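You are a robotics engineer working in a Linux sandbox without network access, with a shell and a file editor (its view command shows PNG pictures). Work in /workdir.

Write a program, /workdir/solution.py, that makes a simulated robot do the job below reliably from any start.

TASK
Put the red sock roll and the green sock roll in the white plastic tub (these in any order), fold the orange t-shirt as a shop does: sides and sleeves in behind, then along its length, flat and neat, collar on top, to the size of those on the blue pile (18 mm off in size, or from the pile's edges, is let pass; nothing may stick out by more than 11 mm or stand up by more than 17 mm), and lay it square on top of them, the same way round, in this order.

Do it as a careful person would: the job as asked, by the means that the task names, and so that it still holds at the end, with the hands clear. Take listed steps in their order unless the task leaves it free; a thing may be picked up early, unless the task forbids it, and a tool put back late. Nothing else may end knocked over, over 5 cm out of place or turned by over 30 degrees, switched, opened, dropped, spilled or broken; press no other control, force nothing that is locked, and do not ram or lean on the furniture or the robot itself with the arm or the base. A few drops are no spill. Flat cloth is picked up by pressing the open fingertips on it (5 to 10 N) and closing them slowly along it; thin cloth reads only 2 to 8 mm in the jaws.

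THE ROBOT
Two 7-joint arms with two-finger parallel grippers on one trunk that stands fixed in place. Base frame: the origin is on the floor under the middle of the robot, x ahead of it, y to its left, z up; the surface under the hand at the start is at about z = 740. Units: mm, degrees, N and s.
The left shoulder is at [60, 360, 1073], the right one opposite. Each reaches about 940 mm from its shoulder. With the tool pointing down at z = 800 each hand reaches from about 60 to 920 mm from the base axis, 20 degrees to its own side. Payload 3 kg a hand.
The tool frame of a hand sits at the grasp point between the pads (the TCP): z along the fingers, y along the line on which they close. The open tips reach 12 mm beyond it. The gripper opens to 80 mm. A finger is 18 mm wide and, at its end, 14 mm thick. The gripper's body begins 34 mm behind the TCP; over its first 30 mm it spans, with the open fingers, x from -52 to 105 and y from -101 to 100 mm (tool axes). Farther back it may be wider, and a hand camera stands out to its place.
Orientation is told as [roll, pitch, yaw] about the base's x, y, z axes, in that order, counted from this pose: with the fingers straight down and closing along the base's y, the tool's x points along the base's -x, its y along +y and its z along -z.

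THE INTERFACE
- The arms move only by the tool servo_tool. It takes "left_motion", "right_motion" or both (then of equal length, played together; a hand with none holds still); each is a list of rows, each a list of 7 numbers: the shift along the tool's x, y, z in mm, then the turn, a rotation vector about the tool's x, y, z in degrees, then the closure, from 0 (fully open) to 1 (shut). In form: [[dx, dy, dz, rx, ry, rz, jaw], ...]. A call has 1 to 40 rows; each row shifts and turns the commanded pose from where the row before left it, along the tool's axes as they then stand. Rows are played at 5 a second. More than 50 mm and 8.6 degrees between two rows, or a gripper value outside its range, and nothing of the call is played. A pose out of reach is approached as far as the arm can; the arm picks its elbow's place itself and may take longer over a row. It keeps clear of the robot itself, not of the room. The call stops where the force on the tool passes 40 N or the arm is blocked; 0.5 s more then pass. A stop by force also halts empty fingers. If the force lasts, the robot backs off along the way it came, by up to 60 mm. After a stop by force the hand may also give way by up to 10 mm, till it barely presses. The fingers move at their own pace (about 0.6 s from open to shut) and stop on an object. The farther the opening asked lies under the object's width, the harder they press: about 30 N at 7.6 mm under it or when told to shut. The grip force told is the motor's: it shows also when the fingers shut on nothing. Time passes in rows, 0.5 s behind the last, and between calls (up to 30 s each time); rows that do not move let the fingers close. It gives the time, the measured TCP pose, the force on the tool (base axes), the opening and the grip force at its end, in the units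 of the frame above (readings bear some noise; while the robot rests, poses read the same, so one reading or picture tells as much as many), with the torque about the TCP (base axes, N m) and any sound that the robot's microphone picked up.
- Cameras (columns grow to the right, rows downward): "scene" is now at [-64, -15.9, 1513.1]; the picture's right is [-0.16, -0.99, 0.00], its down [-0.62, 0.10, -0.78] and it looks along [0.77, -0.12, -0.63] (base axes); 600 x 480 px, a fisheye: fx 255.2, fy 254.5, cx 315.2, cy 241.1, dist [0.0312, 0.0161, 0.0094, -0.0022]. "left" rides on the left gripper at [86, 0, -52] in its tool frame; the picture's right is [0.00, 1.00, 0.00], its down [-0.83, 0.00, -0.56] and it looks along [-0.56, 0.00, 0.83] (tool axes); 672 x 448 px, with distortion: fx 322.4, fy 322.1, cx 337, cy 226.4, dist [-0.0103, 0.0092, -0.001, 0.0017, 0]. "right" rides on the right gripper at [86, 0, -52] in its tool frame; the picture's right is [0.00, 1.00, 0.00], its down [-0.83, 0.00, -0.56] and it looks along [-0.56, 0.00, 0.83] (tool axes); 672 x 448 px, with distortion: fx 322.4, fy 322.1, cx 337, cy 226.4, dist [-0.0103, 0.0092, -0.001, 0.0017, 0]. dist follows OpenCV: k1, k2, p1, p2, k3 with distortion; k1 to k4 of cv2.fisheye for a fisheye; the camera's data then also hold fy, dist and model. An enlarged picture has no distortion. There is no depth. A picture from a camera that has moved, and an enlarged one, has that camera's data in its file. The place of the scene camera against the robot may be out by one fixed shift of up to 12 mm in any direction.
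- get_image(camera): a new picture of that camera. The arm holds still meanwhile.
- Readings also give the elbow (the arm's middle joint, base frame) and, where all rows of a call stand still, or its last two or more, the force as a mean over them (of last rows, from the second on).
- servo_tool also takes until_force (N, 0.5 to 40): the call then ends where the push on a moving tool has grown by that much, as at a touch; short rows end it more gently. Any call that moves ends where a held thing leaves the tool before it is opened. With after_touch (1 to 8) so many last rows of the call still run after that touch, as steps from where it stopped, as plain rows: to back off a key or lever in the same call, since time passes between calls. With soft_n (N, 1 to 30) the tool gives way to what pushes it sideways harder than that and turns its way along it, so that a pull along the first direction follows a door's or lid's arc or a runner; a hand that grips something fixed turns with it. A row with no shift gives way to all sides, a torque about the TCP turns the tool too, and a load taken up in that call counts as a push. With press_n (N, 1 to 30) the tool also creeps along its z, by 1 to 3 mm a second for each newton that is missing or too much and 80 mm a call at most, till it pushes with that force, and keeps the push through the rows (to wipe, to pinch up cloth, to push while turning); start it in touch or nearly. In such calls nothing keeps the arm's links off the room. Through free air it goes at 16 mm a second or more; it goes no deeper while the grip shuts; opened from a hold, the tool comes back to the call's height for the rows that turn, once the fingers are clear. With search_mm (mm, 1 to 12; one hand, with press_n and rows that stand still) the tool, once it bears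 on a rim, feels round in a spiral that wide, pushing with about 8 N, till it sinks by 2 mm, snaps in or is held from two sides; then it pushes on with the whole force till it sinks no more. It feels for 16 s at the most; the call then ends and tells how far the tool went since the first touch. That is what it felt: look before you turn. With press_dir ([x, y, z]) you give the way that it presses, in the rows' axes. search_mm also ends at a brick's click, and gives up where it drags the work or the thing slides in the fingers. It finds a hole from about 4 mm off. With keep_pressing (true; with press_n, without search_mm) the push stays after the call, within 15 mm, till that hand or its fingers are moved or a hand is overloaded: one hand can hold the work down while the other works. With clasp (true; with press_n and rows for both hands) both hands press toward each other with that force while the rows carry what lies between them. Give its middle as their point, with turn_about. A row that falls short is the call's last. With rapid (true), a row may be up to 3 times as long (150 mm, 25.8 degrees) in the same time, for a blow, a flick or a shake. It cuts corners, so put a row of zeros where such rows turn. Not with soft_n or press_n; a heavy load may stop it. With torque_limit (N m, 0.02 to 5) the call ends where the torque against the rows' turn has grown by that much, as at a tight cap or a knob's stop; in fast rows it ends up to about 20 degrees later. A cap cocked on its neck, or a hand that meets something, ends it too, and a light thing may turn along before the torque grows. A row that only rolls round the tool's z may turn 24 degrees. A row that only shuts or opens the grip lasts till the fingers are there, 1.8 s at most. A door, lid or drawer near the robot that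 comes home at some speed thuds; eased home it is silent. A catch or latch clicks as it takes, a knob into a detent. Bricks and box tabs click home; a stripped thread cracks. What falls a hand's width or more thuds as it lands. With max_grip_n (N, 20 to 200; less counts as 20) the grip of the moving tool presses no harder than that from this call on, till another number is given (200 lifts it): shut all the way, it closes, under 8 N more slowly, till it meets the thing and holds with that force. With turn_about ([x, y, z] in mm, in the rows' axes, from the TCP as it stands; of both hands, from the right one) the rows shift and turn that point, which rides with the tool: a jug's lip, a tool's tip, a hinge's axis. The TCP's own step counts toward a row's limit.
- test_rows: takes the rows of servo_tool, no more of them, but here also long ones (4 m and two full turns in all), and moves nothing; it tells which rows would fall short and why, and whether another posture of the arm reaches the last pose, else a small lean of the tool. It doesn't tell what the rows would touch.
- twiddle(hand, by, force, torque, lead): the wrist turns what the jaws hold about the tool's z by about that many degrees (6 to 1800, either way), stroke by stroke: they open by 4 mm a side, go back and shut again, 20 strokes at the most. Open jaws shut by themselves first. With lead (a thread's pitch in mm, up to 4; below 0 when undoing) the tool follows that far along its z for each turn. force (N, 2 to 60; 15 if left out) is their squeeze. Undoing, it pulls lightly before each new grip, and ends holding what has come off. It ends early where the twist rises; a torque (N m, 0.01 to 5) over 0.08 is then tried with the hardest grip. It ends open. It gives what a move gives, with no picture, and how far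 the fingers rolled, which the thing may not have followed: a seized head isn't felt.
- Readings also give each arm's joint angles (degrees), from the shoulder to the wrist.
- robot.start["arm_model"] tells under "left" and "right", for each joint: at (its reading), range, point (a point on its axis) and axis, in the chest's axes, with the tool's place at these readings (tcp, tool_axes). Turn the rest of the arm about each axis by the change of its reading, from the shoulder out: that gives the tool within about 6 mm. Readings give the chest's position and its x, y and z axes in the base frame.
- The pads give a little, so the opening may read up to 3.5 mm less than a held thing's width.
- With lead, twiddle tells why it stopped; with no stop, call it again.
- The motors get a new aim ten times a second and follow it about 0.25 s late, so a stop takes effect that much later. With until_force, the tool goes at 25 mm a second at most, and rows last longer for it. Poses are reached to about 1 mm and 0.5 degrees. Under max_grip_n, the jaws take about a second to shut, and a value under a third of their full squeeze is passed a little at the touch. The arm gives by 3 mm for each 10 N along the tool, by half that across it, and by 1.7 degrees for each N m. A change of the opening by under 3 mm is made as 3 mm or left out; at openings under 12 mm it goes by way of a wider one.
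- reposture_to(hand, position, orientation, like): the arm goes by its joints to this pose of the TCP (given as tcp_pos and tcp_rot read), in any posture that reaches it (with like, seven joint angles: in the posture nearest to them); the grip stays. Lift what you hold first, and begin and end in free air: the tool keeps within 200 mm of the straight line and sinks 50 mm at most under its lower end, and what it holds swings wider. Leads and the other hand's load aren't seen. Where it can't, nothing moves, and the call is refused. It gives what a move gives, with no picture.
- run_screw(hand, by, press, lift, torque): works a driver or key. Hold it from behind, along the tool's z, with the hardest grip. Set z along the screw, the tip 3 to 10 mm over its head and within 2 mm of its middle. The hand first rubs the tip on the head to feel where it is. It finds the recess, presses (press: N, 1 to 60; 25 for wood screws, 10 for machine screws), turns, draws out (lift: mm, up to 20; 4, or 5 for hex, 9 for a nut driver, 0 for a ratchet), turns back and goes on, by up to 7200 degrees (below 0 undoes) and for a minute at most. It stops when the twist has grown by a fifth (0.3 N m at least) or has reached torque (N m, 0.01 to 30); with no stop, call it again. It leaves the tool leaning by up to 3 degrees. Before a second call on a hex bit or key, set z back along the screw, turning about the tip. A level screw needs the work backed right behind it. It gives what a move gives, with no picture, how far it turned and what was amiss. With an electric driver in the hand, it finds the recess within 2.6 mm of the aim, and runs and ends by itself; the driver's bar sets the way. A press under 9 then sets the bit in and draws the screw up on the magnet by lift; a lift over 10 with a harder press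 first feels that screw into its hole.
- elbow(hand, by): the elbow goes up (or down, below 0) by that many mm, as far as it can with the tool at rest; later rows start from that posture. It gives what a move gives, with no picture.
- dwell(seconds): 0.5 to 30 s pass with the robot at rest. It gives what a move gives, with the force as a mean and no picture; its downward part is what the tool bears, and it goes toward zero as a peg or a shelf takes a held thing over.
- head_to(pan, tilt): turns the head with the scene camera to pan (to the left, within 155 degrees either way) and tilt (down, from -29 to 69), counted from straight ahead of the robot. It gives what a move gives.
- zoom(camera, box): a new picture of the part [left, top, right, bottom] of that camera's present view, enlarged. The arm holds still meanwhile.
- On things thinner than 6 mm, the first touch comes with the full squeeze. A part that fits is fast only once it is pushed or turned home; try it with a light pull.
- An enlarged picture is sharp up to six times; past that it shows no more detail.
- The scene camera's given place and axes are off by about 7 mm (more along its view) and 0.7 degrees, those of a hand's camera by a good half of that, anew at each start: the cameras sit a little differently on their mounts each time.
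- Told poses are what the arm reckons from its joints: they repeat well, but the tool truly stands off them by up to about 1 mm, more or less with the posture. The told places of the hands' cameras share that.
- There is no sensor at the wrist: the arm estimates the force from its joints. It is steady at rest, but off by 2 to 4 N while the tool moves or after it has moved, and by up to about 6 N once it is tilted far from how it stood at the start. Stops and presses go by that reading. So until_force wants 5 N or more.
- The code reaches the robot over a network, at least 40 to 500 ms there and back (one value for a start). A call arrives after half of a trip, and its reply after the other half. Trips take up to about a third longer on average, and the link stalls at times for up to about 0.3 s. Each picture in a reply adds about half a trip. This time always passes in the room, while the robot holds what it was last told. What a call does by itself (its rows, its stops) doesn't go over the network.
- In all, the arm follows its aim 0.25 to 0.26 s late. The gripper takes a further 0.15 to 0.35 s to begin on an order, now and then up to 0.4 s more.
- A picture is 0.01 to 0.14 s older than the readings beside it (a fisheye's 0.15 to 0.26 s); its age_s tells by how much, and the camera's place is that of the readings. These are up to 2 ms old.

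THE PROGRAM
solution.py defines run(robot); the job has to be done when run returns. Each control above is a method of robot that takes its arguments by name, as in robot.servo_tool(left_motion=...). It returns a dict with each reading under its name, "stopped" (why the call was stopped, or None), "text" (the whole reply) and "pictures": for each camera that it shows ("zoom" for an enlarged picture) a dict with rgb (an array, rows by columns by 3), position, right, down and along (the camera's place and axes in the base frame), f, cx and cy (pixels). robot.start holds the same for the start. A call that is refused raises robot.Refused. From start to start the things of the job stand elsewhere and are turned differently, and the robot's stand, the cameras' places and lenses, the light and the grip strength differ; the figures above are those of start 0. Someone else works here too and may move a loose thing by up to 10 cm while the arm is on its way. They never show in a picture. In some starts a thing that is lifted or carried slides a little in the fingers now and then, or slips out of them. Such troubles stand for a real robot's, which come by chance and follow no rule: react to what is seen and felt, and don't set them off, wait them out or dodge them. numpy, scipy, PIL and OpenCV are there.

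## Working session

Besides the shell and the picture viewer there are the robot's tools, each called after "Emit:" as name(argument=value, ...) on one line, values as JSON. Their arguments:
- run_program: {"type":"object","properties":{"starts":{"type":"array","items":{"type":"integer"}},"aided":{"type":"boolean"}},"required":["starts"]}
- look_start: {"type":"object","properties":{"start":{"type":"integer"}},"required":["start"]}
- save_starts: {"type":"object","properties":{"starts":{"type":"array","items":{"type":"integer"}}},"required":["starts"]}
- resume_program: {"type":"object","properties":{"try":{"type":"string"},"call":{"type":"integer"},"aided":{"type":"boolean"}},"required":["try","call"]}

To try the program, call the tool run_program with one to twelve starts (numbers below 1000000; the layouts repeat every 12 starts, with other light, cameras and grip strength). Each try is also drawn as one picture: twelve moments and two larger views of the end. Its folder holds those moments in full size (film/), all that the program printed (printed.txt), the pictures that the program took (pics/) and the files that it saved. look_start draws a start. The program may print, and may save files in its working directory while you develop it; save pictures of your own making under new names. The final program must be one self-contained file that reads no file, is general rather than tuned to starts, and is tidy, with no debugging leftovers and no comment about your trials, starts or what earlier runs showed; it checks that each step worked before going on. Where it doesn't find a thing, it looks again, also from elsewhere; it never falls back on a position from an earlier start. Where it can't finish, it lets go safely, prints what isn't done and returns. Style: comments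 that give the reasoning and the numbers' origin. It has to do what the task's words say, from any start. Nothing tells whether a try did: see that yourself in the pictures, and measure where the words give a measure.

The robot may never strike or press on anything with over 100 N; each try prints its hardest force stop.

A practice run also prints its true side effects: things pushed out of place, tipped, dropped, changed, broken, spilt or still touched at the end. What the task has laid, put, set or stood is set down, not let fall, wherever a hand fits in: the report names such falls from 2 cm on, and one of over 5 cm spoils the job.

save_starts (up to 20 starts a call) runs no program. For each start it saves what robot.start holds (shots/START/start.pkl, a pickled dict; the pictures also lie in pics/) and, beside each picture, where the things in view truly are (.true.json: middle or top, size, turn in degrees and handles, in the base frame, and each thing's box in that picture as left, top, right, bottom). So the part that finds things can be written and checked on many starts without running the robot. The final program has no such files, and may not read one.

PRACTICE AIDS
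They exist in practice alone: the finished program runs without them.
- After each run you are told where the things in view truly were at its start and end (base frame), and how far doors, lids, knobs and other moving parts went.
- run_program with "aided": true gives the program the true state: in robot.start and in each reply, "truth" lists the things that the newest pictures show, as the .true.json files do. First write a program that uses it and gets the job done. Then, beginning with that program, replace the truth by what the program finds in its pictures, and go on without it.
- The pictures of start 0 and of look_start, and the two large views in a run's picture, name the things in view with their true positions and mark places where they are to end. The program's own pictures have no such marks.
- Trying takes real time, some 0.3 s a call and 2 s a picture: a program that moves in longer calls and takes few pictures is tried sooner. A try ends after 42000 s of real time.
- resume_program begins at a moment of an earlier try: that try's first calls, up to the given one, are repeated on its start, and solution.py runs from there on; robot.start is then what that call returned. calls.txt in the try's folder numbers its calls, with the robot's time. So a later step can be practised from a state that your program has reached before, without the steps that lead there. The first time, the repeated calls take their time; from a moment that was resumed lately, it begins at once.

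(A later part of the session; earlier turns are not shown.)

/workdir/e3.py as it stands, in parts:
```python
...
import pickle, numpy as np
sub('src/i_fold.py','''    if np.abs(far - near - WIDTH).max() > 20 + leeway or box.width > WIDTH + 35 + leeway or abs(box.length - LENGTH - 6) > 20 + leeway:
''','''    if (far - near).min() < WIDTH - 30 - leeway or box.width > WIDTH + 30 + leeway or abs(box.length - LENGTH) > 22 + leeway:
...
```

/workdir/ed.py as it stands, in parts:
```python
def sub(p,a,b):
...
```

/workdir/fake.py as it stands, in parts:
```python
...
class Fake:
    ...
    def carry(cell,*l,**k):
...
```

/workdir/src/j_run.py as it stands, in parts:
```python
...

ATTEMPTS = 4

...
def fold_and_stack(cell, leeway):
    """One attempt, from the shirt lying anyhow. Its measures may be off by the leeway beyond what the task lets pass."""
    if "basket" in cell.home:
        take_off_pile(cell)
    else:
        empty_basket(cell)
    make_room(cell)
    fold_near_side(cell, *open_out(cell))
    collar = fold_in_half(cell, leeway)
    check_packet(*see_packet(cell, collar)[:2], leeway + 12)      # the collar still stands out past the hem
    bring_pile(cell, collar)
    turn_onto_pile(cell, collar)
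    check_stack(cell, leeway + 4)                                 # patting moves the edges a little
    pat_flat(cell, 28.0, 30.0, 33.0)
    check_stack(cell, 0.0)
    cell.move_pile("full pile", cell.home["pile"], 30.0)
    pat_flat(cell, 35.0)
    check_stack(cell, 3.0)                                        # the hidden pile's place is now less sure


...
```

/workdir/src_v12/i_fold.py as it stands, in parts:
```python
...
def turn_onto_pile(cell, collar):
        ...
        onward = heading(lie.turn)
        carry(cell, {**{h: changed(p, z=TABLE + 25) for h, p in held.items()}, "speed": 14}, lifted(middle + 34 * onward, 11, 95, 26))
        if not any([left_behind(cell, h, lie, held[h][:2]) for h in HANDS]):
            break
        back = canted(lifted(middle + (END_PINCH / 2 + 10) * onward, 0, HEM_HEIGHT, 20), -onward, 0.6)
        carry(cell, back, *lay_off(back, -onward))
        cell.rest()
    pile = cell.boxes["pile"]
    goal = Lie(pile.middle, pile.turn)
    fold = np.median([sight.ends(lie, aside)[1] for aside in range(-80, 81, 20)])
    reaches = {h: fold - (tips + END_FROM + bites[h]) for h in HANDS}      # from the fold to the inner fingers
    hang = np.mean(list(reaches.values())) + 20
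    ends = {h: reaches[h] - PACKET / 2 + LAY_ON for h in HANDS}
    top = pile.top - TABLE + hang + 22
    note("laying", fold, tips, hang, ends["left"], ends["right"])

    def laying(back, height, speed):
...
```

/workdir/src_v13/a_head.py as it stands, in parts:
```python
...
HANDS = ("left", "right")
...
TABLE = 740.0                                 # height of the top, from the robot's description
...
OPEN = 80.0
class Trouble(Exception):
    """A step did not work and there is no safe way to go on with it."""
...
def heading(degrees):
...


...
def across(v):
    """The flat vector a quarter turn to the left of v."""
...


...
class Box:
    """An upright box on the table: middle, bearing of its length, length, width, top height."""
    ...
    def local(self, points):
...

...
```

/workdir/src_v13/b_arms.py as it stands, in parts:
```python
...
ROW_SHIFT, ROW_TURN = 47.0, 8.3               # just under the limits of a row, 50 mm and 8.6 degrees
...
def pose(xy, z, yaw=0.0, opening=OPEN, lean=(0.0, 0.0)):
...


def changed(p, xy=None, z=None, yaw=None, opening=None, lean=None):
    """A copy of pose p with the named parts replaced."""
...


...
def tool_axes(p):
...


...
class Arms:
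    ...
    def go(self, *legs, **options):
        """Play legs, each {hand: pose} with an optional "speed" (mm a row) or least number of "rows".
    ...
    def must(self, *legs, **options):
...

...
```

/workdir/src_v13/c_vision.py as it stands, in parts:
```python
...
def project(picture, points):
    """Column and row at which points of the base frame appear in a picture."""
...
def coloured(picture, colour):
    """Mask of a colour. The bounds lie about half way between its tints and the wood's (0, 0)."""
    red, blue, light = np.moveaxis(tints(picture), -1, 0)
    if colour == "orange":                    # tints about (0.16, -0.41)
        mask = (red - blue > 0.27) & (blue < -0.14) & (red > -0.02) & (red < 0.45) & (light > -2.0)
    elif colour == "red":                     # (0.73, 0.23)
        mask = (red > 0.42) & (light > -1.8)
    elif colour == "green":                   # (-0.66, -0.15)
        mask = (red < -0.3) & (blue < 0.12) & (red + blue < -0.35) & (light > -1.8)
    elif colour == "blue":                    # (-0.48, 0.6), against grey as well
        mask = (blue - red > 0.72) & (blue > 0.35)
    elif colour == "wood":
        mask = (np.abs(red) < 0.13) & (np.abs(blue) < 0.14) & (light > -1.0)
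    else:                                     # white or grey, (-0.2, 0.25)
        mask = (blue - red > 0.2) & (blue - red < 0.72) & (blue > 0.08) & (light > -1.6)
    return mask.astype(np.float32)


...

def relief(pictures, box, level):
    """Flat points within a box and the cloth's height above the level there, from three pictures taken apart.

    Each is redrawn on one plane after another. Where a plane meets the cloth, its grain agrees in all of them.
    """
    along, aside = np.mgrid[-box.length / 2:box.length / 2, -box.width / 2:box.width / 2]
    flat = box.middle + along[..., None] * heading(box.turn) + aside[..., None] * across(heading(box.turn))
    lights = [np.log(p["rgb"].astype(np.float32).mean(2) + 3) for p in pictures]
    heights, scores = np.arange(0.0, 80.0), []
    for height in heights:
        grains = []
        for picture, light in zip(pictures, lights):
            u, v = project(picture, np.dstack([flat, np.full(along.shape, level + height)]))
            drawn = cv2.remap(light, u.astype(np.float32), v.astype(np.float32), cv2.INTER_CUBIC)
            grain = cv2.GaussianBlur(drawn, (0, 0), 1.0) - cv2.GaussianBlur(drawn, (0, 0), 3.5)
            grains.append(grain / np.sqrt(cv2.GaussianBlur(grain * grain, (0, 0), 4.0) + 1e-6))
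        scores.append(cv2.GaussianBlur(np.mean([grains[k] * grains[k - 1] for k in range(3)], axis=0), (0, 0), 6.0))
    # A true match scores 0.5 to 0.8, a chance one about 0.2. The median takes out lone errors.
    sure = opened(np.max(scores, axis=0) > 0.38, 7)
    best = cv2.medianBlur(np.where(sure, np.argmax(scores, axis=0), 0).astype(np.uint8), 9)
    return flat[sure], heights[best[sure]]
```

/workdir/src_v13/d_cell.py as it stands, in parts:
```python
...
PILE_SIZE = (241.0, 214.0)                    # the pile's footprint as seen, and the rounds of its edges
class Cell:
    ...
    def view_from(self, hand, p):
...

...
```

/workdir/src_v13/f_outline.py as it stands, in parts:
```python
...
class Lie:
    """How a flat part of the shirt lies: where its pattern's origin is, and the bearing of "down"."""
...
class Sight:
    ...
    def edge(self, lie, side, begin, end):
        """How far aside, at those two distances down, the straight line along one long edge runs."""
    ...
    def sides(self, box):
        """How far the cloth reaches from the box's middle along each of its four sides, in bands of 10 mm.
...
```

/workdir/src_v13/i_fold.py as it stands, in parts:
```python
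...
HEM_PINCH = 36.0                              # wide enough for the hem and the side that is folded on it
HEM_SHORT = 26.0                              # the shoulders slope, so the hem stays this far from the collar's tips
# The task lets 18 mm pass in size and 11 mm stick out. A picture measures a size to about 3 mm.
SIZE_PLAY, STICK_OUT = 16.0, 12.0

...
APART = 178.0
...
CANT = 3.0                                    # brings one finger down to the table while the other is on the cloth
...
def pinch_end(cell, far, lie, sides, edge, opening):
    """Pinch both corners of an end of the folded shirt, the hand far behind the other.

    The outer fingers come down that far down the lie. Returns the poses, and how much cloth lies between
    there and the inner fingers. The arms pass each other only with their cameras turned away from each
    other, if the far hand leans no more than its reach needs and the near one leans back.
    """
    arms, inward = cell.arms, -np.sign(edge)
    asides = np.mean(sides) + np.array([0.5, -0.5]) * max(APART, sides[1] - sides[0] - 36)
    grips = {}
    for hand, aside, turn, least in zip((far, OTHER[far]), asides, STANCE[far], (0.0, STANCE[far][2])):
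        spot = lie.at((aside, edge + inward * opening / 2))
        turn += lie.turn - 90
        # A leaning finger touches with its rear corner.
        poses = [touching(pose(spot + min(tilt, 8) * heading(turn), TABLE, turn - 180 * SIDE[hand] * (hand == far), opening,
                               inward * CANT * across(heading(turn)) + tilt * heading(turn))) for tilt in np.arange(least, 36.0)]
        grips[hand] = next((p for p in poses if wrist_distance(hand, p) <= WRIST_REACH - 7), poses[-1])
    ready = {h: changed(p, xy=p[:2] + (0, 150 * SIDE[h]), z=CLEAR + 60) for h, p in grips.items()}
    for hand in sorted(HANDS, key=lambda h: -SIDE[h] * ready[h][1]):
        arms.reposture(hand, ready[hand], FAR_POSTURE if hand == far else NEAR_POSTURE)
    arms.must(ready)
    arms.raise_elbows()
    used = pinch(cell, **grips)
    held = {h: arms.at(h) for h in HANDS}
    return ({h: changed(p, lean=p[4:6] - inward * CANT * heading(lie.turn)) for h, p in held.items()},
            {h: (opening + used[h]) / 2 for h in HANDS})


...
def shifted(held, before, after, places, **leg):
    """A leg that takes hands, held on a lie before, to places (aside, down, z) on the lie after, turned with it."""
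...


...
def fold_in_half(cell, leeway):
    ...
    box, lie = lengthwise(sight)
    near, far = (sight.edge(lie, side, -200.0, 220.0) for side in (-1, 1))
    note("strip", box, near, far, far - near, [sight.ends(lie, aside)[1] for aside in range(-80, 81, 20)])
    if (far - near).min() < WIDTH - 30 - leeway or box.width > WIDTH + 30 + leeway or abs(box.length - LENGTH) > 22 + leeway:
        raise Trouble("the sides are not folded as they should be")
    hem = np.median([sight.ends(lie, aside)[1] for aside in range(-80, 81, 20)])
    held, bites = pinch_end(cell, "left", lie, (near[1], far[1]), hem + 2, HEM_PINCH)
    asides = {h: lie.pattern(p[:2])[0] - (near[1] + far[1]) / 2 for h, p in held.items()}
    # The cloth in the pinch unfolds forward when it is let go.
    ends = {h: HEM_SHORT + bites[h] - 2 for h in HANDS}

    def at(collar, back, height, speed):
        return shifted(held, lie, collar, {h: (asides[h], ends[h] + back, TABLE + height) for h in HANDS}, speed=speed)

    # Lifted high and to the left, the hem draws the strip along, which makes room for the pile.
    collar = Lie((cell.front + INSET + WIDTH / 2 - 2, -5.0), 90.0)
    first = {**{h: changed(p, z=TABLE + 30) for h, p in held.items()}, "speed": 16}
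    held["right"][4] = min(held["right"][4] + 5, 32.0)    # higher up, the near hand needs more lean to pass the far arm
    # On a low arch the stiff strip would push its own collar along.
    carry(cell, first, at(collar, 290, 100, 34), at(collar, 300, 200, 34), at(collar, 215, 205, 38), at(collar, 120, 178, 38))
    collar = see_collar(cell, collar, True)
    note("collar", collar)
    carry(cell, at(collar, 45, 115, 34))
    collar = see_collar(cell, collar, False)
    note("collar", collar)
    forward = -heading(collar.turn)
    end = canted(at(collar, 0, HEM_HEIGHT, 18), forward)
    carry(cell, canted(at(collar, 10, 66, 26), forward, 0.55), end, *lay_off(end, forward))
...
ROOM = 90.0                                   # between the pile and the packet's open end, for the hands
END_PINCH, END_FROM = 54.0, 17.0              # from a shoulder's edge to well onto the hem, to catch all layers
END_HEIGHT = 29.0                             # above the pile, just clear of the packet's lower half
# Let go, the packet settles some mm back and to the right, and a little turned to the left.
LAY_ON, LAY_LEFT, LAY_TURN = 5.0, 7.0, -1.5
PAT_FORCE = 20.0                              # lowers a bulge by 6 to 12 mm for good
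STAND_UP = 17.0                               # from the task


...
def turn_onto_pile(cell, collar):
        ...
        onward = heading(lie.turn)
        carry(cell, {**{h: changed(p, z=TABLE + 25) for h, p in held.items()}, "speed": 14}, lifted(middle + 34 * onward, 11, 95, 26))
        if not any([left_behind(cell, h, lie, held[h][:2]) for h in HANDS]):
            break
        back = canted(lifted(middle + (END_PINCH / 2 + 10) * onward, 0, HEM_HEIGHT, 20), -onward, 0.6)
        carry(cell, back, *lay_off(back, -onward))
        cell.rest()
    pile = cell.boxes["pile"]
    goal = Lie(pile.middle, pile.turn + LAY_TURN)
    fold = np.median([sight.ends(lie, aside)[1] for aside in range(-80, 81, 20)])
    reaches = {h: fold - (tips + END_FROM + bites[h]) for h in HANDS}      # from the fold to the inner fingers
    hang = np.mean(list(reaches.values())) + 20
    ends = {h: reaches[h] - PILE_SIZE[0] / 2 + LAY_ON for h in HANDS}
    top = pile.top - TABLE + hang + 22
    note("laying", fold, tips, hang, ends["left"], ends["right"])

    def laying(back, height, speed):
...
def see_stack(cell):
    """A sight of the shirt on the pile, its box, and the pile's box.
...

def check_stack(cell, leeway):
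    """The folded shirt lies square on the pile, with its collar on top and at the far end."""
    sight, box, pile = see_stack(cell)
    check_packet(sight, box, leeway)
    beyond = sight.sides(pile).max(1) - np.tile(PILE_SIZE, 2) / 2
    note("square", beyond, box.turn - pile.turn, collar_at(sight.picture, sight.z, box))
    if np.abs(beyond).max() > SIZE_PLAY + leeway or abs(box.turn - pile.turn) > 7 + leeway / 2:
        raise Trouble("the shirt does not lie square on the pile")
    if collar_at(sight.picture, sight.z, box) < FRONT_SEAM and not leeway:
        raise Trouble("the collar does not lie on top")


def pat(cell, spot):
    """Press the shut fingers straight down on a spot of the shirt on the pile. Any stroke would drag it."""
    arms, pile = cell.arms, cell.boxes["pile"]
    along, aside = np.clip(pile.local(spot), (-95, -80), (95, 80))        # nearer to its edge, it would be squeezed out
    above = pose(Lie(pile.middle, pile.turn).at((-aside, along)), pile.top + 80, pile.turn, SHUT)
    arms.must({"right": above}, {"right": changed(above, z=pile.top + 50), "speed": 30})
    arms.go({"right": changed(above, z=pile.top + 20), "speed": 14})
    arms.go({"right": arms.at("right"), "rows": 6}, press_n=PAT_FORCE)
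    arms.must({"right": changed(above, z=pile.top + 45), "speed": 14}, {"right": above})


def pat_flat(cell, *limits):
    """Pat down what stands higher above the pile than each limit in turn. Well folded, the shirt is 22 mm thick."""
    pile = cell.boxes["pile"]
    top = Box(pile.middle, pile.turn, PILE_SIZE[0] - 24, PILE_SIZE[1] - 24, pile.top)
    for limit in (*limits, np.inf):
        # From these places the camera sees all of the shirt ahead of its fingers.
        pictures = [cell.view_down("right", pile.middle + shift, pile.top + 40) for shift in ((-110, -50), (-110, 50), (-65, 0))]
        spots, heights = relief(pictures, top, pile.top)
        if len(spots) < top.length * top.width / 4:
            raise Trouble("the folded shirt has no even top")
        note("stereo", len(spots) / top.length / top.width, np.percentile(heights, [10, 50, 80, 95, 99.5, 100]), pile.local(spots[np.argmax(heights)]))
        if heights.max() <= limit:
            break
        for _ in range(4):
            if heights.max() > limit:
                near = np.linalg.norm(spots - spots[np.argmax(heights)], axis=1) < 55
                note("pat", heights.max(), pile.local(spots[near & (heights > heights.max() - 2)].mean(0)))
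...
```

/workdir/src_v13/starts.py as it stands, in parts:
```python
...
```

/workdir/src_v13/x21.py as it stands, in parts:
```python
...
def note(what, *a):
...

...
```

```bash
cd /workdir && cp -r src src_v13b && grep -n "FRONT_SEAM" src/*.py | head -5 && cat > e2.py <<'EOF'
from ed import sub
s=open('src/c_vision.py').read()
s=s[:s.index('def relief(')]+'''def skyline(pictures, box):
    """Flat points within a box, and how high above its top the cloth may stand there by all of some level pictures."""
    along, aside, height = np.mgrid[-box.length / 2:box.length / 2:3.0, -box.width / 2:box.width / 2:3.0, 20:75.0]
    flat = box.middle + along[..., None] * heading(box.turn) + aside[..., None] * across(heading(box.turn))
    for picture, points in ((p, np.concatenate([flat, box.top + height[..., None]], -1)) for p in pictures):
        pass
'''
s=s[:s.index('    for picture, points in')]+'''    points = np.concatenate([flat, box.top + height[..., None]], -1)
    for picture in pictures:
        # Widened a little, a thin flap falls on the same point in all pictures.
        cloth = cv2.dilate(coloured(picture, "warm"), np.ones((1, 5)))
        height = height * (map_coordinates(cloth, project(picture, points)[::-1], order=1) > 0.5)
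    return flat[:, :, 0].reshape(-1, 2), height.max(-1).ravel()
'''
open('src/c_vision.py','w').write(s)
sub('src/c_vision.py','''    elif colour == "wood":
''','''    elif colour == "warm":                    # against the grey wall; seen from the side, orange cloth shines like wood
        mask = red - blue > -0.15
    elif colour == "wood":
''')
f='src/i_fold.py'
sub(f,'''HEM_SHORT = 26.0                              # the shoulders slope, so the hem stays this far from the collar's tips
# The task lets 18 mm pass in size and 11 mm stick out. A picture measures a size to about 3 mm.
SIZE_PLAY, STICK_OUT = 16.0, 12.0''','''HEM_SHORT = 35.0                              # of the collar's tips; the last pinch slides the hem on by about that
# The task lets 18 mm pass in size and place, and 11 mm stick out. A picture measures them to about 2 mm.
SIZE_PLAY, STICK_OUT = 19.0, 12.0''')
sub(f,'''    asides = np.mean(sides) + np.array([0.5, -0.5]) * max(APART, sides[1] - sides[0] - 36)
''','''    asides = np.mean(sides) + np.array([0.5, -0.5]) * max(APART, sides[1] - sides[0] - 36)
    asides += np.clip(cell.front + 14 - lie.at((asides[1], edge))[0], 0.0, 10.0)      # the near fingers need the table under them
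''')
sub(f,'''    return ({h: changed(p, lean=p[4:6] - inward * CANT * heading(lie.turn)) for h, p in held.items()},
            {h: (opening + used[h]) / 2 for h in HANDS})''','''    # A repeated pinch opens wider to both sides, and finds the cloth already drawn in somewhat.
    return ({h: changed(p, lean=p[4:6] - inward * CANT * heading(lie.turn)) for h, p in held.items()},
            {h: opening + 0.8 * (used[h] - opening) for h in HANDS})''')
sub(f,'''    # The cloth in the pinch unfolds forward when it is let go.
    ends = {h: HEM_SHORT + bites[h] - 2 for h in HANDS}

    def at(collar, back, height, speed):
        return shifted(held, lie, collar, {h: (asides[h], ends[h] + back, TABLE + height) for h in HANDS}, speed=speed)
''','''    deeper = {h: bites[h] - HEM_PINCH for h in HANDS}

    def at(collar, back, height, speed):
        # The cloth in a pinch unfolds forward when it is let go, so a deeper one ends farther back.
        # While the strip hangs from it, it stays lower instead, or the strip would swing round.
        hung = min(back / 120, 1.0)
        return shifted(held, lie, collar, {h: (asides[h], HEM_SHORT + HEM_PINCH - 2 + back + (1 - hung) * deeper[h],
                                               TABLE + height - hung * deeper[h]) for h in HANDS}, speed=speed)
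''')
sub(f,'''    carry(cell, first, at(collar, 290, 100, 34), at(collar, 300, 200, 34), at(collar, 215, 205, 38), at(collar, 120, 178, 38))''',
'''    carry(cell, first, at(collar, 281, 100, 34), at(collar, 291, 200, 34), at(collar, 206, 205, 38), at(collar, 115, 178, 38))''')
sub(f,"END_PINCH, END_FROM = 54.0, 17.0 ","END_PINCH, END_FROM = 54.0, 21.0 ")
sub(f,'''# Let go, the packet settles some mm back and to the right, and a little turned to the left.
LAY_ON, LAY_LEFT, LAY_TURN = 5.0, 7.0, -1.5
PAT_FORCE = 20.0                              # lowers a bulge by 6 to 12 mm for good
STAND_UP = 17.0                               # from the task
''','''# The packet is laid a little short: letting go may drag it on, and only its fold can be pushed.
# It settles some mm to the right of where the hands take it.
LAY_ON, LAY_LEFT = -4.0, 3.0
PAT_FORCE = 20.0                              # lowers a bulge by 6 to 12 mm for good
HIGHEST = 21.0 + 17.0                         # a folded shirt's thickness, and what the task lets stand up
''')
sub(f,"goal = Lie(pile.middle, pile.turn + LAY_TURN)","goal = Lie(pile.middle, pile.turn)")
sub(f,'''def check_stack(cell, leeway):''','''def square_up(cell):
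    """Push the shirt flush where its fold or a side overhangs the pile. Its open end would only crumple."""
    for _ in range(3):
        _, box, pile = see_stack(cell)
        along, aside = pile.local(box.middle)
        over, face = max((-along, 0), (-aside, 1), (aside, -1))
        note("nudge", over, face, along, aside)
        if not 7 < over < 50:
            return
        inward = pile.turn + 90 * face
        flush = (box.width if face else box.length) / 2 + 9       # half a finger is 9 mm

        def at(gap, height, speed):
            xy = pile.middle - (flush + gap) * heading(inward)
            return {"right": pose(xy, pile.top + height, inward + 180 * (face < 0), OPEN, 6 * heading(inward)), "speed": speed}

        # The tips pass just over the pile's rounded edge. The cloth springs back by about 3 mm.
        cell.arms.must(at(over + 16, 80, ROW_SHIFT), at(over + 16, -2, 28), at(-3, -2, 7), at(14, -2, 17), at(14, 80, ROW_SHIFT))


def check_stack(cell, leeway):''')
sub(f,'''def pat(cell, spot):
    """Press the shut fingers straight down on a spot of the shirt on the pile. Any stroke would drag it."""
    arms, pile = cell.arms, cell.boxes["pile"]
    along, aside = np.clip(pile.local(spot), (-95, -80), (95, 80))        # nearer to its edge, it would be squeezed out
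''','''def pat(cell, along, aside):
    """Press the shut fingers straight down on the shirt, that far from the pile's middle. Any stroke would drag it."""
    arms, pile = cell.arms, cell.boxes["pile"]
    along, aside = np.clip((along, aside), (-95, -82), (106, 82))         # nearer to a closed edge, it would be squeezed out
''')
s=open(f).read()
s=s[:s.index('def pat_flat(')]+'''def standing_up(cell, limit):
    """Up to three spots (along, aside) at which the shirt stands higher above the pile than the limit."""
    pile, pictures = cell.boxes["pile"], []
    for turn in pile.turn + np.array([28.0, 0.0, -28.0]):
        # Leaned this far, the camera lies 34 mm below the tips and looks level. It is put at the limit's height.
        p = pose(pile.middle - 175 * heading(turn), pile.top + limit + 34, turn, OPEN, 55 * heading(turn))
        pictures.append(cell.view_from("right", changed(p, z=p[2] - tool_axes(p)[2] @ cell.errors["right"][:3])))
    spots, heights = skyline(pictures, Box(pile.middle, pile.turn, *np.add(PILE_SIZE, 14), pile.top))
    # Behind what stands up, the cloth might be higher still without being seen. So the steepest line of sight counts.
    steep = (heights - limit) / np.linalg.norm(spots - pictures[1]["position"][:2], axis=1)
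    spots, found = np.transpose(pile.local(spots)), []
    note("skyline", limit, heights.max(), heights[np.argmax(steep)], spots[np.argmax(steep)])
    while steep.max() > 0 and len(found) < 3:
        near = np.linalg.norm((spots - spots[np.argmax(steep)]) / (90, 45), axis=1) < 1
        found.append(spots[near & (steep > 0.8 * steep.max())].mean(0))
        steep[near] = 0.0
    return found


def pat_flat(cell, *limits):
    """Pat down what stands higher than each limit in turn, until one is kept."""
    for limit in limits:
        spots = standing_up(cell, limit)
        if not spots:
            return
        for spot in spots:
            note("pat", spot)
            pat(cell, *spot)
    if standing_up(cell, HIGHEST):
        raise Trouble("a part of the folded shirt stands up")
'''
open(f,'w').write(s)
f='src/j_run.py'
sub(f,"ATTEMPTS = 4","ATTEMPTS = 3")
sub(f,"leeway + 12)      # the collar","leeway + 9)       # the collar")
sub(f,'''    check_stack(cell, leeway + 4)                                 # patting moves the edges a little
    pat_flat(cell, 28.0, 30.0, 33.0)
''','''    square_up(cell)
    check_stack(cell, leeway + 4)                                 # patting moves the edges a little
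    for aside in (68.0, -68.0):                                   # the sides bulge where they go round the fold
        pat(cell, -72.0, aside)
    pat_flat(cell, 32.0, 32.0, 33.0, 34.0, 36.0)
''')
sub(f,"    pat_flat(cell, 35.0)\n","    pat_flat(cell, 35.0, 36.0)\n")
EOF
python3 e2.py; ./build.sh src/starts.py src/x21.py; cat src/h_open.py; cat fake.py | head -80
```

```text
src/h_open.py:18:FRONT_SEAM = 0.04                             # the front's collar seam reads 0.07 to 0.09, plain cloth 0.015
src/h_open.py:220:        face_down = collar_seam(sight.picture, sight.z, top, -1) < FRONT_SEAM
src/i_fold.py:273:    if collar_at(sight.picture, sight.z, box) < FRONT_SEAM and not leeway:


# ---------------------------------------------------------------- opening the shirt out
# The lowest point of a hanging cloth is a corner, and a cloth that is trailed onto the table lies
# with that corner bare at its end. From a cuff it is the opposite corner of the hem. Held by
# those two, the other sleeve hangs free, and its shoulder is on the same side as the hem corner.
# Held by that shoulder and that corner, the whole shirt hangs open.

DIAGONAL = 520.0                              # cuff to hem corner is 577 mm, less the grips and some slack
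FOLD = 114.0                                  # a fold pinched here comes to lie 102 mm aside
SHOULDER_GRIP, HEM_GRIP = (FOLD, 44.0), (FOLD, LENGTH - 14)       # a whole finger inside the edge
SIDE_SPAN = HEM_GRIP[1] - SHOULDER_GRIP[1]
CUFF_HANG = CUFF[0][0] + FOLD - RIDGE         # how low the far cuff hangs from a fold's line
HEM_AT = (290.0, 318.0)                       # in this range of y both hands can pinch the hem nearly upright
FARTHEST = 878.0                              # reach along the table from the shoulder, leaning 33 degrees
PILE_WAITS = -425.0                           # here the pile is clear of the open shirt and of the hands
FITS = 3.0                                    # a flat part fits the pattern to 1 or 2 mm, any other to 4 or more
FRONT_SEAM = 0.04                             # the front's collar seam reads 0.07 to 0.09, plain cloth 0.015


def empty_basket(cell):
    """Lift the heap out and trail it onto the table between the pile and the basket."""
    arms = cell.arms
    for height in (53.0, 35.0, 20.0, 20.0, None):
        picture = cell.view("left", cell.boxes["basket"].middle[1], -6.0)
        basket = cell.find("basket", "left", picture)
        cloth = points_of(opened(plan(picture, TABLE + 40, coloured(picture, "orange")) > 0.5, 5))
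        cloth = cloth[basket.gap(cloth) < -12]
        if len(cloth) * GRID ** 2 < 400:
            return
        if height is None:
            raise Trouble("the shirt is still in the basket")
        middle = cloth[np.argmin(np.linalg.norm(cloth - cloth.mean(0), axis=1))]
        along, aside = basket.local(middle)
        middle = basket.middle + np.clip(along, -120, 120) * heading(basket.turn) + np.clip(aside, -65, 65) * across(heading(basket.turn))
        grip = pose(middle, TABLE + height, basket.turn, PINCH)
        begin = max(cell.boxes["pile"].corners()[:, 1].max() + 50, -300.0)
        last = pose((660.0, basket.corners()[:, 1].min() - 70), TABLE + 60, 0.0, SHUT)
        try:
            arms.must({"left": changed(grip, z=CLEAR), "right": cell.parked("right")}, {"left": grip, "speed": 25},
                      {"left": changed(grip, opening=SHUT)})
            if arms.holds("left"):
                # The heap hangs 250 mm low. It goes down more gently than 45 degrees, so its end trails.
                carry(cell, {"left": pose(middle, TABLE + 350, 0.0, SHUT)}, {"left": changed(last, xy=(660.0, begin), z=TABLE + 300)},
                      {"left": changed(last, xy=(660.0, begin + 15), z=TABLE + 265)}, {"left": last, "speed": 40}, *release({"left": last}))
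        except Trouble as trouble:
            print("emptying the basket:", trouble)
            let_go(cell)


def make_room(cell):
    """Push the basket and the pile out of the way, and choose where along the table the shirt is to lie."""
    basket = cell.boxes["basket"]
    cell.move_basket(basket.moved((905 + basket.length / 2, max(basket.middle[1], 240.0)), 0.0), 25.0)
    pile = cell.find("pile", "right")
    home = cell.home.setdefault("pile", pile)
    if pile.middle[1] > PILE_WAITS + 25 or abs(pile.turn - home.turn) > 25:
        cell.move_pile("pile", home.moved((home.middle[0] - 10, min(home.middle[1], PILE_WAITS)), home.turn), 25.0)
    # While the shirt is spread, its shoulder has to pass the tub.
    passing = cell.boxes["tub"].corners()[:, 1].max() + 50 + LENGTH - SHOULDER_GRIP[1]
    hem = min(max(HEM_AT[0], passing), cell.left_edge - 20)
    cell.lane, cell.hem = hem - (LENGTH - HEM_GRIP[1]) - SIDE_SPAN / 2, min(hem, HEM_AT[1])


def holding(hand, x, y, height):
    """A leg for one hand that holds the shirt."""
    return {hand: pose((x, y), TABLE + height, -55.0 * SIDE[hand], SHUT)}


def hang(cell, hand, y):
    """The legs that hang the shirt from one hand. From a corner it hangs 550 mm low, and has to pass over the pile."""
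    here = cell.arms.at(hand)
    return [{hand: changed(here, z=max(here[2], TABLE + 150)), OTHER[hand]: cell.parked(OTHER[hand])}, holding(hand, 700, y, 610)]


def let_go(cell):
    """Set down what the hands hold, and open them."""
    arms = cell.arms
    held = {h: arms.at(h) for h in HANDS if arms.holds(h)}
    if len(held) == 2 and all(p[2] < TABLE + 230 and p[0] > cell.front for p in held.values()):
        level = max([TABLE] + [box.top for box in cell.obstacles() for p in held.values() if box.gap(p) < 110])
        arms.go({**{h: changed(p, z=min(p[2], level + 25)) for h, p in held.items()}, "speed": 20}, until_force=10)
        arms.go({h: changed(arms.at(h), opening=OPEN) for h in held})
    hand = keep_one(cell)
    if hand:
        # The shirt is trailed to the right, so that the end that was held lies bare on that side.
        last = holding(hand, 660, max(-110.0, cell.boxes["pile"].corners()[:, 1].max() + 120), 60)
        carry(cell, *hang(cell, hand, 100.0), holding(hand, 700, 190, 440), last, *release(last))
        cell.rest()


def take_end(cell, hand):
    """Trail the shirt from the hand toward that hand's side, and take its end with the other."""
    other, side = OTHER[hand], SIDE[hand]

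    def spot(x, y, height):
        return holding(hand, x, 20.0 + y * side, height)

    def end():
        return look(cell, other, 20.0 - 80 * side, TABLE + 4).tip(heading(-100 * side))

    carry(cell, *hang(cell, hand, 20.0 - 80 * side), {**spot(720, -110, 590), "rows": 2}, spot(690, 60, 480), spot(650, 220, 390), spot(600, 330, 280))
    tip, inward = end()
    if tip[1] * side > 150:                   # folded, or held near its middle, it does not reach the table from there
        carry(cell, {other: cell.parked(other)}, spot(690, 30, 280), spot(620, 310, 70))
        tip, inward = end()
    pinch_tip(cell, other, tip, inward)


def pair(x, y, span, height, lead=(0.0, 0.0), yaw=85.0):
    """Both shut hands side by side about y. The left one is ahead by lead, in x and in height."""
    return {"left": pose((x + lead[0], y + span / 2), TABLE + height + lead[1], -yaw, SHUT),
            "right": pose((x, y - span / 2), TABLE + height, yaw, SHUT)}


def draw_apart(cell, place, span):
    """Lift the shirt to place(span). Returns that span, or a smaller one if the cloth comes taut before."""
    arms = cell.arms

    def apart():
        return np.linalg.norm(arms.at("left")[:2] - arms.at("right")[:2])

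    carry(cell, {h: changed(arms.at(h), z=max(arms.at(h)[2], TABLE + 80)) for h in HANDS}, place(min(apart(), span - 10)))
    return span if carry(cell, {**place(span), "speed": 5}, until_force=10) else apart() - 12


def lay_diagonal(cell, y, span):
    """Trail the part below the taut diagonal onto the table, away from its edge, and let the right hand go."""
    # That part hangs 340 mm low. Its end is drawn over the table's front edge, which smooths it.
    end = {"left": pose((860.0, y + span / 2 - 30), TABLE + 75, -85.0, SHUT), "right": pose((830.0, y - span / 2 + 40), TABLE + 60, 85.0, SHUT)}
    carry(cell, pair(cell.front - 40, y, span, 400), pair(cell.front - 40, y, span, 270), pair(660, y, span, 170),
          pair(825, y + 10, span - 20, 95), end, *release({"right": end["right"]}))


def find_shirt(cell):
    """A sight of the whole shirt, wherever it lies on the table."""
    for hand, y in (("right", -120.0), ("left", 150.0), ("right", -400.0), ("left", 400.0)):
        try:
            sight = look(cell, hand, y, TABLE + 6)
        except Trouble:
            continue
        # Even in a heap the shirt covers 20000 mm2. What lies to the right of the pile is past the table's end.
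        middle, area = sight.points[:, 1].mean(), (sight.points[:, 0] > cell.front).sum() * GRID ** 2
        if area > 8000 and middle > cell.boxes["pile"].middle[1] - 120:
            return sight if abs(middle - y) < 120 else look(cell, "left" if middle > 0 else "right", middle, TABLE + 6)
    raise Lost("the shirt is not on the table")


def take_by_side(cell):
    """End with the right hand on a shoulder and the left on the hem corner below it."""
    arms = cell.arms
    y = max(60.0, cell.boxes["pile"].corners()[:, 1].max() + 255)
    for attempt in range(8):
        try:
            if not any(arms.holds(h) for h in HANDS):
                pinch_tip(cell, "right", *find_shirt(cell).tip(heading(-90 - 25 * (attempt % 3))))
            hand = "right" if arms.holds("right") else "left"
            take_end(cell, hand)
            span = draw_apart(cell, lambda span: pair(720, 40, span, 420), DIAGONAL)
            note("diagonal", span)
            if span < LENGTH - 15:            # the first grip was not on an end of the shirt, but the second is
                carry(cell, {hand: changed(arms.at(hand), opening=OPEN)}, {hand: cell.parked(hand)})
                continue
            lay_diagonal(cell, y, span)
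            sight = look(cell, "right", y - 90)
            lie, corner = sight.fit(SLEEVE_PART, -1, 38.0, 45.0), sight.tip(heading(180))
            note("sleeve", lie, corner[0])
            if lie.misfit < FITS:
                return pinch(cell, right=pinch_pose(cell, "right", lie.at((-FOLD, SHOULDER_GRIP[1])), lie.turn, slack=30.0))
            if corner[0][1] > y:
                # The right hand had a shoulder, not a cuff. What hung lowest is the hem corner below that shoulder.
                pinch_tip(cell, "right", *sight.tip(heading(-50)))
                arms.must(*release({"left": arms.at("left")}))
                return pinch_tip(cell, "left", *corner)
            let_go(cell)                      # the right hand had the hem: it now takes the other end
        except Trouble as trouble:
            print("opening the shirt:", trouble)
            if attempt % 2:
                let_go(cell)
            else:
                keep_one(cell)
    raise Trouble("the shirt could not be opened out")


def spread(cell, lead, further):
    """Draw the shirt over the table's front edge, away from the robot, which smooths its near side.

    What lay beyond the grips comes to lie on top. The left hand is ahead by lead along the cloth if it
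    holds the hem's corner, not the fold's line. The right one ends that much further on than the left.
    """
    def at(x, height, slope):
        poses = pair(cell.front + x, cell.lane, span, height, lead * heading(slope))
        farthest = shoulder("right")[0] + np.sqrt(FARTHEST ** 2 - (poses["right"][1] - shoulder("right")[1]) ** 2)
        poses["right"][0] = min(poses["right"][0] + further * max(x, 0) / 300, farthest)
        return poses

    span = draw_apart(cell, lambda span: pair(620, cell.lane, span, CUFF_HANG + 40, (0.0, lead)), SIDE_SPAN)
    note("span", span)
    if lead:
        # A corner that lay folded on top still leans on the cloth. It drops off when that overhangs.
        carry(cell, at(70, 300, 90), at(280, 210, 55), {**at(280, 212, 55), "rows": 2}, at(90, CUFF_HANG + 70, 90))
    end = at(300 if lead else 310, 35, 35)
    carry(cell, at(-60, CUFF_HANG + 20, 90), at(-60, 200, 90), at(70, 120, 55), {**at(260, 70, 40), "speed": 40},
          {**end, "speed": 25}, *release(end))


def open_out(cell):
    """Lay the shirt face down with its collar to the right and its far side folded in.

    Returns the sight of it, and the lies of its near sleeve and of its near hem corner.
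    """
    cell.arms.raise_elbows()
    take_by_side(cell)
    spread(cell, 60.0, 0.0)
    for turned in range(4):
        sight = look(cell, "left", cell.lane - 20)
        top, hem = sight.fit(TOP_PART, -1, 90.0, 30.0), sight.fit(HEM_PART, -1, 90.0, 30.0)
        right, left = top.at((-FOLD, SHOULDER_GRIP[1])), hem.at((-FOLD, HEM_GRIP[1]))
        span, misfit = np.linalg.norm(left - right), max(top.misfit, hem.misfit)
        face_down = collar_seam(sight.picture, sight.z, top, -1) < FRONT_SEAM
        note("spread", top, hem, span, collar_seam(sight.picture, sight.z, top, -1))
        # If the shirt is smooth, its two ends agree on how it lies, to 3 degrees and 17 mm.
        smooth = abs(top.turn - hem.turn) < 5.5 and np.linalg.norm(top.origin - hem.origin) < 30
        if turned and smooth and face_down and misfit < FITS:
            return sight, top, hem
        if turned == 3 or misfit > FITS + 1.5 or not SIDE_SPAN - 80 < span < SIDE_SPAN + 25:
            break
        # Taken by the near fold's line and spread again, the shirt turns over with that side folded in.
        ridge = bearing(left - right)
        pinch(cell, right=pinch_pose(cell, "right", right, ridge), left=pinch_pose(cell, "left", left, ridge - 180))
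        spread(cell, 0.0, 52.0)               # far enough for the near cuff to come onto the table
    raise Trouble("the shirt does not lie open")
"""kinematic stand-in for the robot, with drawn pictures: checks code paths and reach only"""
import sys, glob, pickle, numpy as np, cv2, kin
from scipy.spatial.transform import Rotation as Rot
from layouts import L
def load(tail):
    g={}; src=''.join(open(f).read() for f in sorted(glob.glob('/workdir/src/[a-y]_*.py')))+(open('/workdir/src/starts.py').read()+open(tail).read() if tail else '')
    open('/tmp/sol.py','w').write(src); exec(compile(src,'/tmp/sol.py','exec'),g); return g
DOWN=np.diag([-1.,1,-1])
class Fake:
    class Refused(Exception): pass
    def __init__(s,g,n,ik=True):
        s.g=g; s.start=pickle.load(open(f'/workdir/shots/{n}/start.pkl','rb')); s.ik=ik
        s.p={h:np.array(s.start[h+'_tcp_pos'],float) for h in('left','right')}; s.R={h:DOWN.copy() for h in s.p}; s.w={h:80. for h in s.p}; s.q={h:None for h in s.p}
        B=g['Box']; l=dict(L[n]); l.setdefault('pile',(678,-334,-90))
        s.box={'pile':B(l['pile'][:2],l['pile'][2]+90,231,208,781),'basket':B(l['basket'][:2],l['basket'][2]+90,310,234,800),'tub':B(l['tub'][:2],l['tub'][2],182,129,785)}
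        s.edge=l['pile'][1]+910; s.shirt=s.box['basket'].middle+np.array([[-90,-70],[90,-70],[90,70],[-90,70]]); s.z=780; s.t=0; s.grip=4.0
    def reply(s):
        r={'stopped':None,'text':'','time':s.t}
        for h in s.p:
            r[h+'_tcp_pos']=s.p[h].copy(); r[h+'_tcp_rot']=Rot.from_matrix(s.R[h]@DOWN).as_euler('xyz',degrees=True); r[h+'_width']=s.w[h]; r[h+'_ft_force']=[0,0,0]; r[h+'_elbow']=[0,0,0]
        return r
    def servo_tool(s,left_motion=None,right_motion=None,**k):
        M={h:m for h,m in(('left',left_motion),('right',right_motion)) if m}; n=len(next(iter(M.values()))); assert n<=40 and all(len(m)==n for m in M.values())
        for i in range(n):
            for h,m in M.items():
                r=np.array(m[i]); assert np.linalg.norm(r[:3])<=50 and np.linalg.norm(r[3:6])<=8.6,(h,r)
                s.p[h]=s.p[h]+s.R[h]@r[:3]; s.R[h]=s.R[h]@Rot.from_rotvec(r[3:6],degrees=True).as_matrix(); s.w[h]=max(80*(1-r[6]),s.grip)
                if s.ik and np.abs(r[:6]).max()>0.01:
                    s.q[h],e,a,_=kin.ik(h,s.p[h],s.R[h],s.q[h],it=22)
                    if e>3 or a>2: print('  !! IK',h,np.round(s.p[h]),np.round(Rot.from_matrix(s.R[h]@DOWN).as_euler('xyz',degrees=True)),'err %.0f %.0f'%(e,a),np.round(s.q[h]))
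                P=s.p[h]+s.g['BODY']@s.R[h].T
                c=min([P[P[:,0]>520,2].min(initial=999)-740]+[np.maximum(b.gap(P),P[:,2]-b.top).min() for b in s.box.values()])
                if c<3: print('  !! body',h,np.round(s.p[h]),'%.0f'%c)
            d=np.linalg.norm(s.p['left']-s.p['right'])
            if d<250 and not getattr(s,'close',0): print('  !! hands %.0f'%d,np.round(s.p['left']),np.round(s.p['right']))
            if getattr(s,'close',0) and d<260 and len(M)==2:
                import t_clash
                if i%2==0 or i==n-1: print('   ',*[np.round(np.r_[s.p[h],np.degrees(np.arcsin(s.R[h][:2,2]))]).astype(int) for h in s.p],' '.join(t_clash.rep(s.q['left'],s.q['right']).split()[:4]))
        s.t+=n*0.2+1.0
        return s.reply()
    def elbow(s,**k): return s.reply()
    def reposture_to(s,hand,position,orientation,like):
        s.p[hand]=np.array(position); s.R[hand]=Rot.from_euler('xyz',orientation,degrees=True).as_matrix()@DOWN
        s.q[hand],e,a,_=kin.ik(hand,s.p[hand],s.R[hand],like)
        if e>3 or a>2: print('  !! reposture',hand,np.round(position),e,a)
        s.t+=3; return s.reply()
    def get_image(s,camera):
        R=s.R[camera]; pic=dict(position=s.p[camera]+R@[86,0,-52],right=R@[0,1,0],down=R@[-.829,0,-.559],along=R@[-.559,0,.829],f=322.,cx=337.,cy=226.)
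        im=np.full((448,672,3),60,np.uint8)
        def poly(P,z,c):
            P=np.asarray(P,float); P=np.vstack([np.linspace(a,b,12) for a,b in zip(P,np.roll(P,-1,0))]); Q=np.c_[P,np.full(len(P),z)]
            Q=Q[(Q-pic['position'])@pic['along']>20]
            if len(Q)>2: cv2.fillPoly(im,[np.round(np.clip(np.stack(s.g['project'](pic,Q),1),-5000,5000)*16).astype(np.int32)],c,cv2.LINE_AA,4)
        poly([[530,s.edge],[1370,s.edge],[1370,s.edge-1200],[530,s.edge-1200]],740,(160,128,92))
        for n,c in(('pile',(70,92,122)),('basket',(130,128,120)),('tub',(190,188,176))):
            for z in np.linspace(745,s.box[n].top,5): poly(s.box[n].corners(),z,c)
        poly(s.shirt,s.z,(210,143,66)); pic['rgb']=im; s.last=im
        return dict(s.reply(),pictures={camera:pic})
def stage(g,f):
    half=g['NECK']+g['SHOULDER']+g['CUFF']+[(187,200),(180,260),(180,g['LENGTH'])]; full=np.array(half+g['mirrored'](half),float); Lie=g['Lie']
    def after(name,fn,before=None):
        old=g[name]
        def new(*a,**k):
            print('>>',name,'t=%.0f'%f.t)
            if before: before(*a)
            r=old(*a,**k); fn(*a); return r
        g[name]=new
    def relief(p,box,level):
        a,b=np.mgrid[-box.length/2:box.length/2,-box.width/2:box.width/2]; P=box.middle+a.ravel()[:,None]*g['heading'](box.turn)+b.ravel()[:,None]*g['across'](g['heading'](box.turn))
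        f.k=getattr(f,'k',0)+1
        return P,22+(14 if f.k==1 else 0)*np.abs(a*b).ravel()/1e4
    def put(P,z=743): f.shirt=P; f.z=z
    g['mount_errors']=lambda p:{h:np.zeros(6) for h in f.p}; g['put_socks_away']=lambda c:c.find('tub','right')
    y=f.box['basket'].middle[1]-117
    oc=g['carry']
    def carry(cell,*l,**k):
        if f.z==780: put(np.array([[650,y-330],[740,y-200],[700,y-60],[580,y-100]]))
        return oc(cell,*l,**k)
    g['carry']=carry
    after('take_end',lambda *a:0,lambda *a:put(np.array([[690,130],[700,-50],[600,-200],[590,0]])))
```

```bash
cd /workdir && ls && ls src && cat build.sh && wc -l src/*.py
```

```text
__pycache__
build.sh
colstat.py
dev.py
e1.py
e2.py
e3.py
ed.py
fake.py
hm2.py
hm3.py
hm4.py
hmap.py
kin.py
layouts.py
lg.py
mkstate.py
mont.py
packet.py
pics
pk.py
pk2.py
planview.py
pv9.py
runs
shots
show.py
sim
solution.py
src
src_v1
src_v10
src_v11
src_v12
src_v13
src_v13b
src_v2
src_v3
src_v4
src_v5
src_v6
src_v7
src_v8
src_v9
st_027.pkl
stage.py
start0
t1.py
t_clash.py
t_cmp.py
t_col.py
t_e.py
t_edges.py
t_face.py
t_face2.py
t_fail.py
t_fake7.py
t_find.py
t_fit.py
t_hang.py
t_hull.py
t_neat.py
t_p.py
t_pk.py
t_pk2.py
t_probe.py
t_reach.py
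t_rel.py
t_s34.py
t_sd.py
t_sd2.py
t_sk.py
t_sock.py
t_sock2.py
t_st.py
t_st2.py
t_st3.py
t_st4.py
t_st5.py
t_true.py
t_tub.py
t_wood.py
view
vol_027.pkl
a_head.py
b_arms.py
base0.py
c_vision.py
d_cell.py
e_socks.py
f_outline.py
g_cloth.py
h_open.py
i_fold.py
j_run.py
spy.py
starts.py
state.py
x1.py
x10.py
x11.py
x12.py
x13.py
x14.py
x15.py
x16.py
x17.py
x18.py
x19.py
x2.py
x20.py
x21.py
x22.py
x3.py
x4.py
x5.py
x6.py
x7.py
x8.py
x9.py
#!/bin/sh
# build.sh tail.py [more]  -> dev solution with logging
cd /workdir; cat src/[a-y]_*.py "$@" src/spy.py > solution.py; python3 -m py_compile solution.py
    76 src/a_head.py
   197 src/b_arms.py
   117 src/base0.py
   248 src/c_vision.py
   169 src/d_cell.py
   137 src/e_socks.py
   152 src/f_outline.py
   114 src/g_cloth.py
   232 src/h_open.py
   343 src/i_fold.py
   100 src/j_run.py
    64 src/spy.py
     1 src/starts.py
     3 src/state.py
    16 src/x1.py
    49 src/x10.py
    47 src/x11.py
    23 src/x12.py
    37 src/x13.py
    29 src/x14.py
    50 src/x15.py
    78 src/x16.py
    38 src/x17.py
    56 src/x18.py
    61 src/x19.py
    19 src/x2.py
   114 src/x20.py
    57 src/x21.py
    24 src/x22.py
    36 src/x3.py
    58 src/x4.py
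    32 src/x5.py
    43 src/x6.py
    45 src/x7.py
    47 src/x8.py
    74 src/x9.py
  2986 total
```

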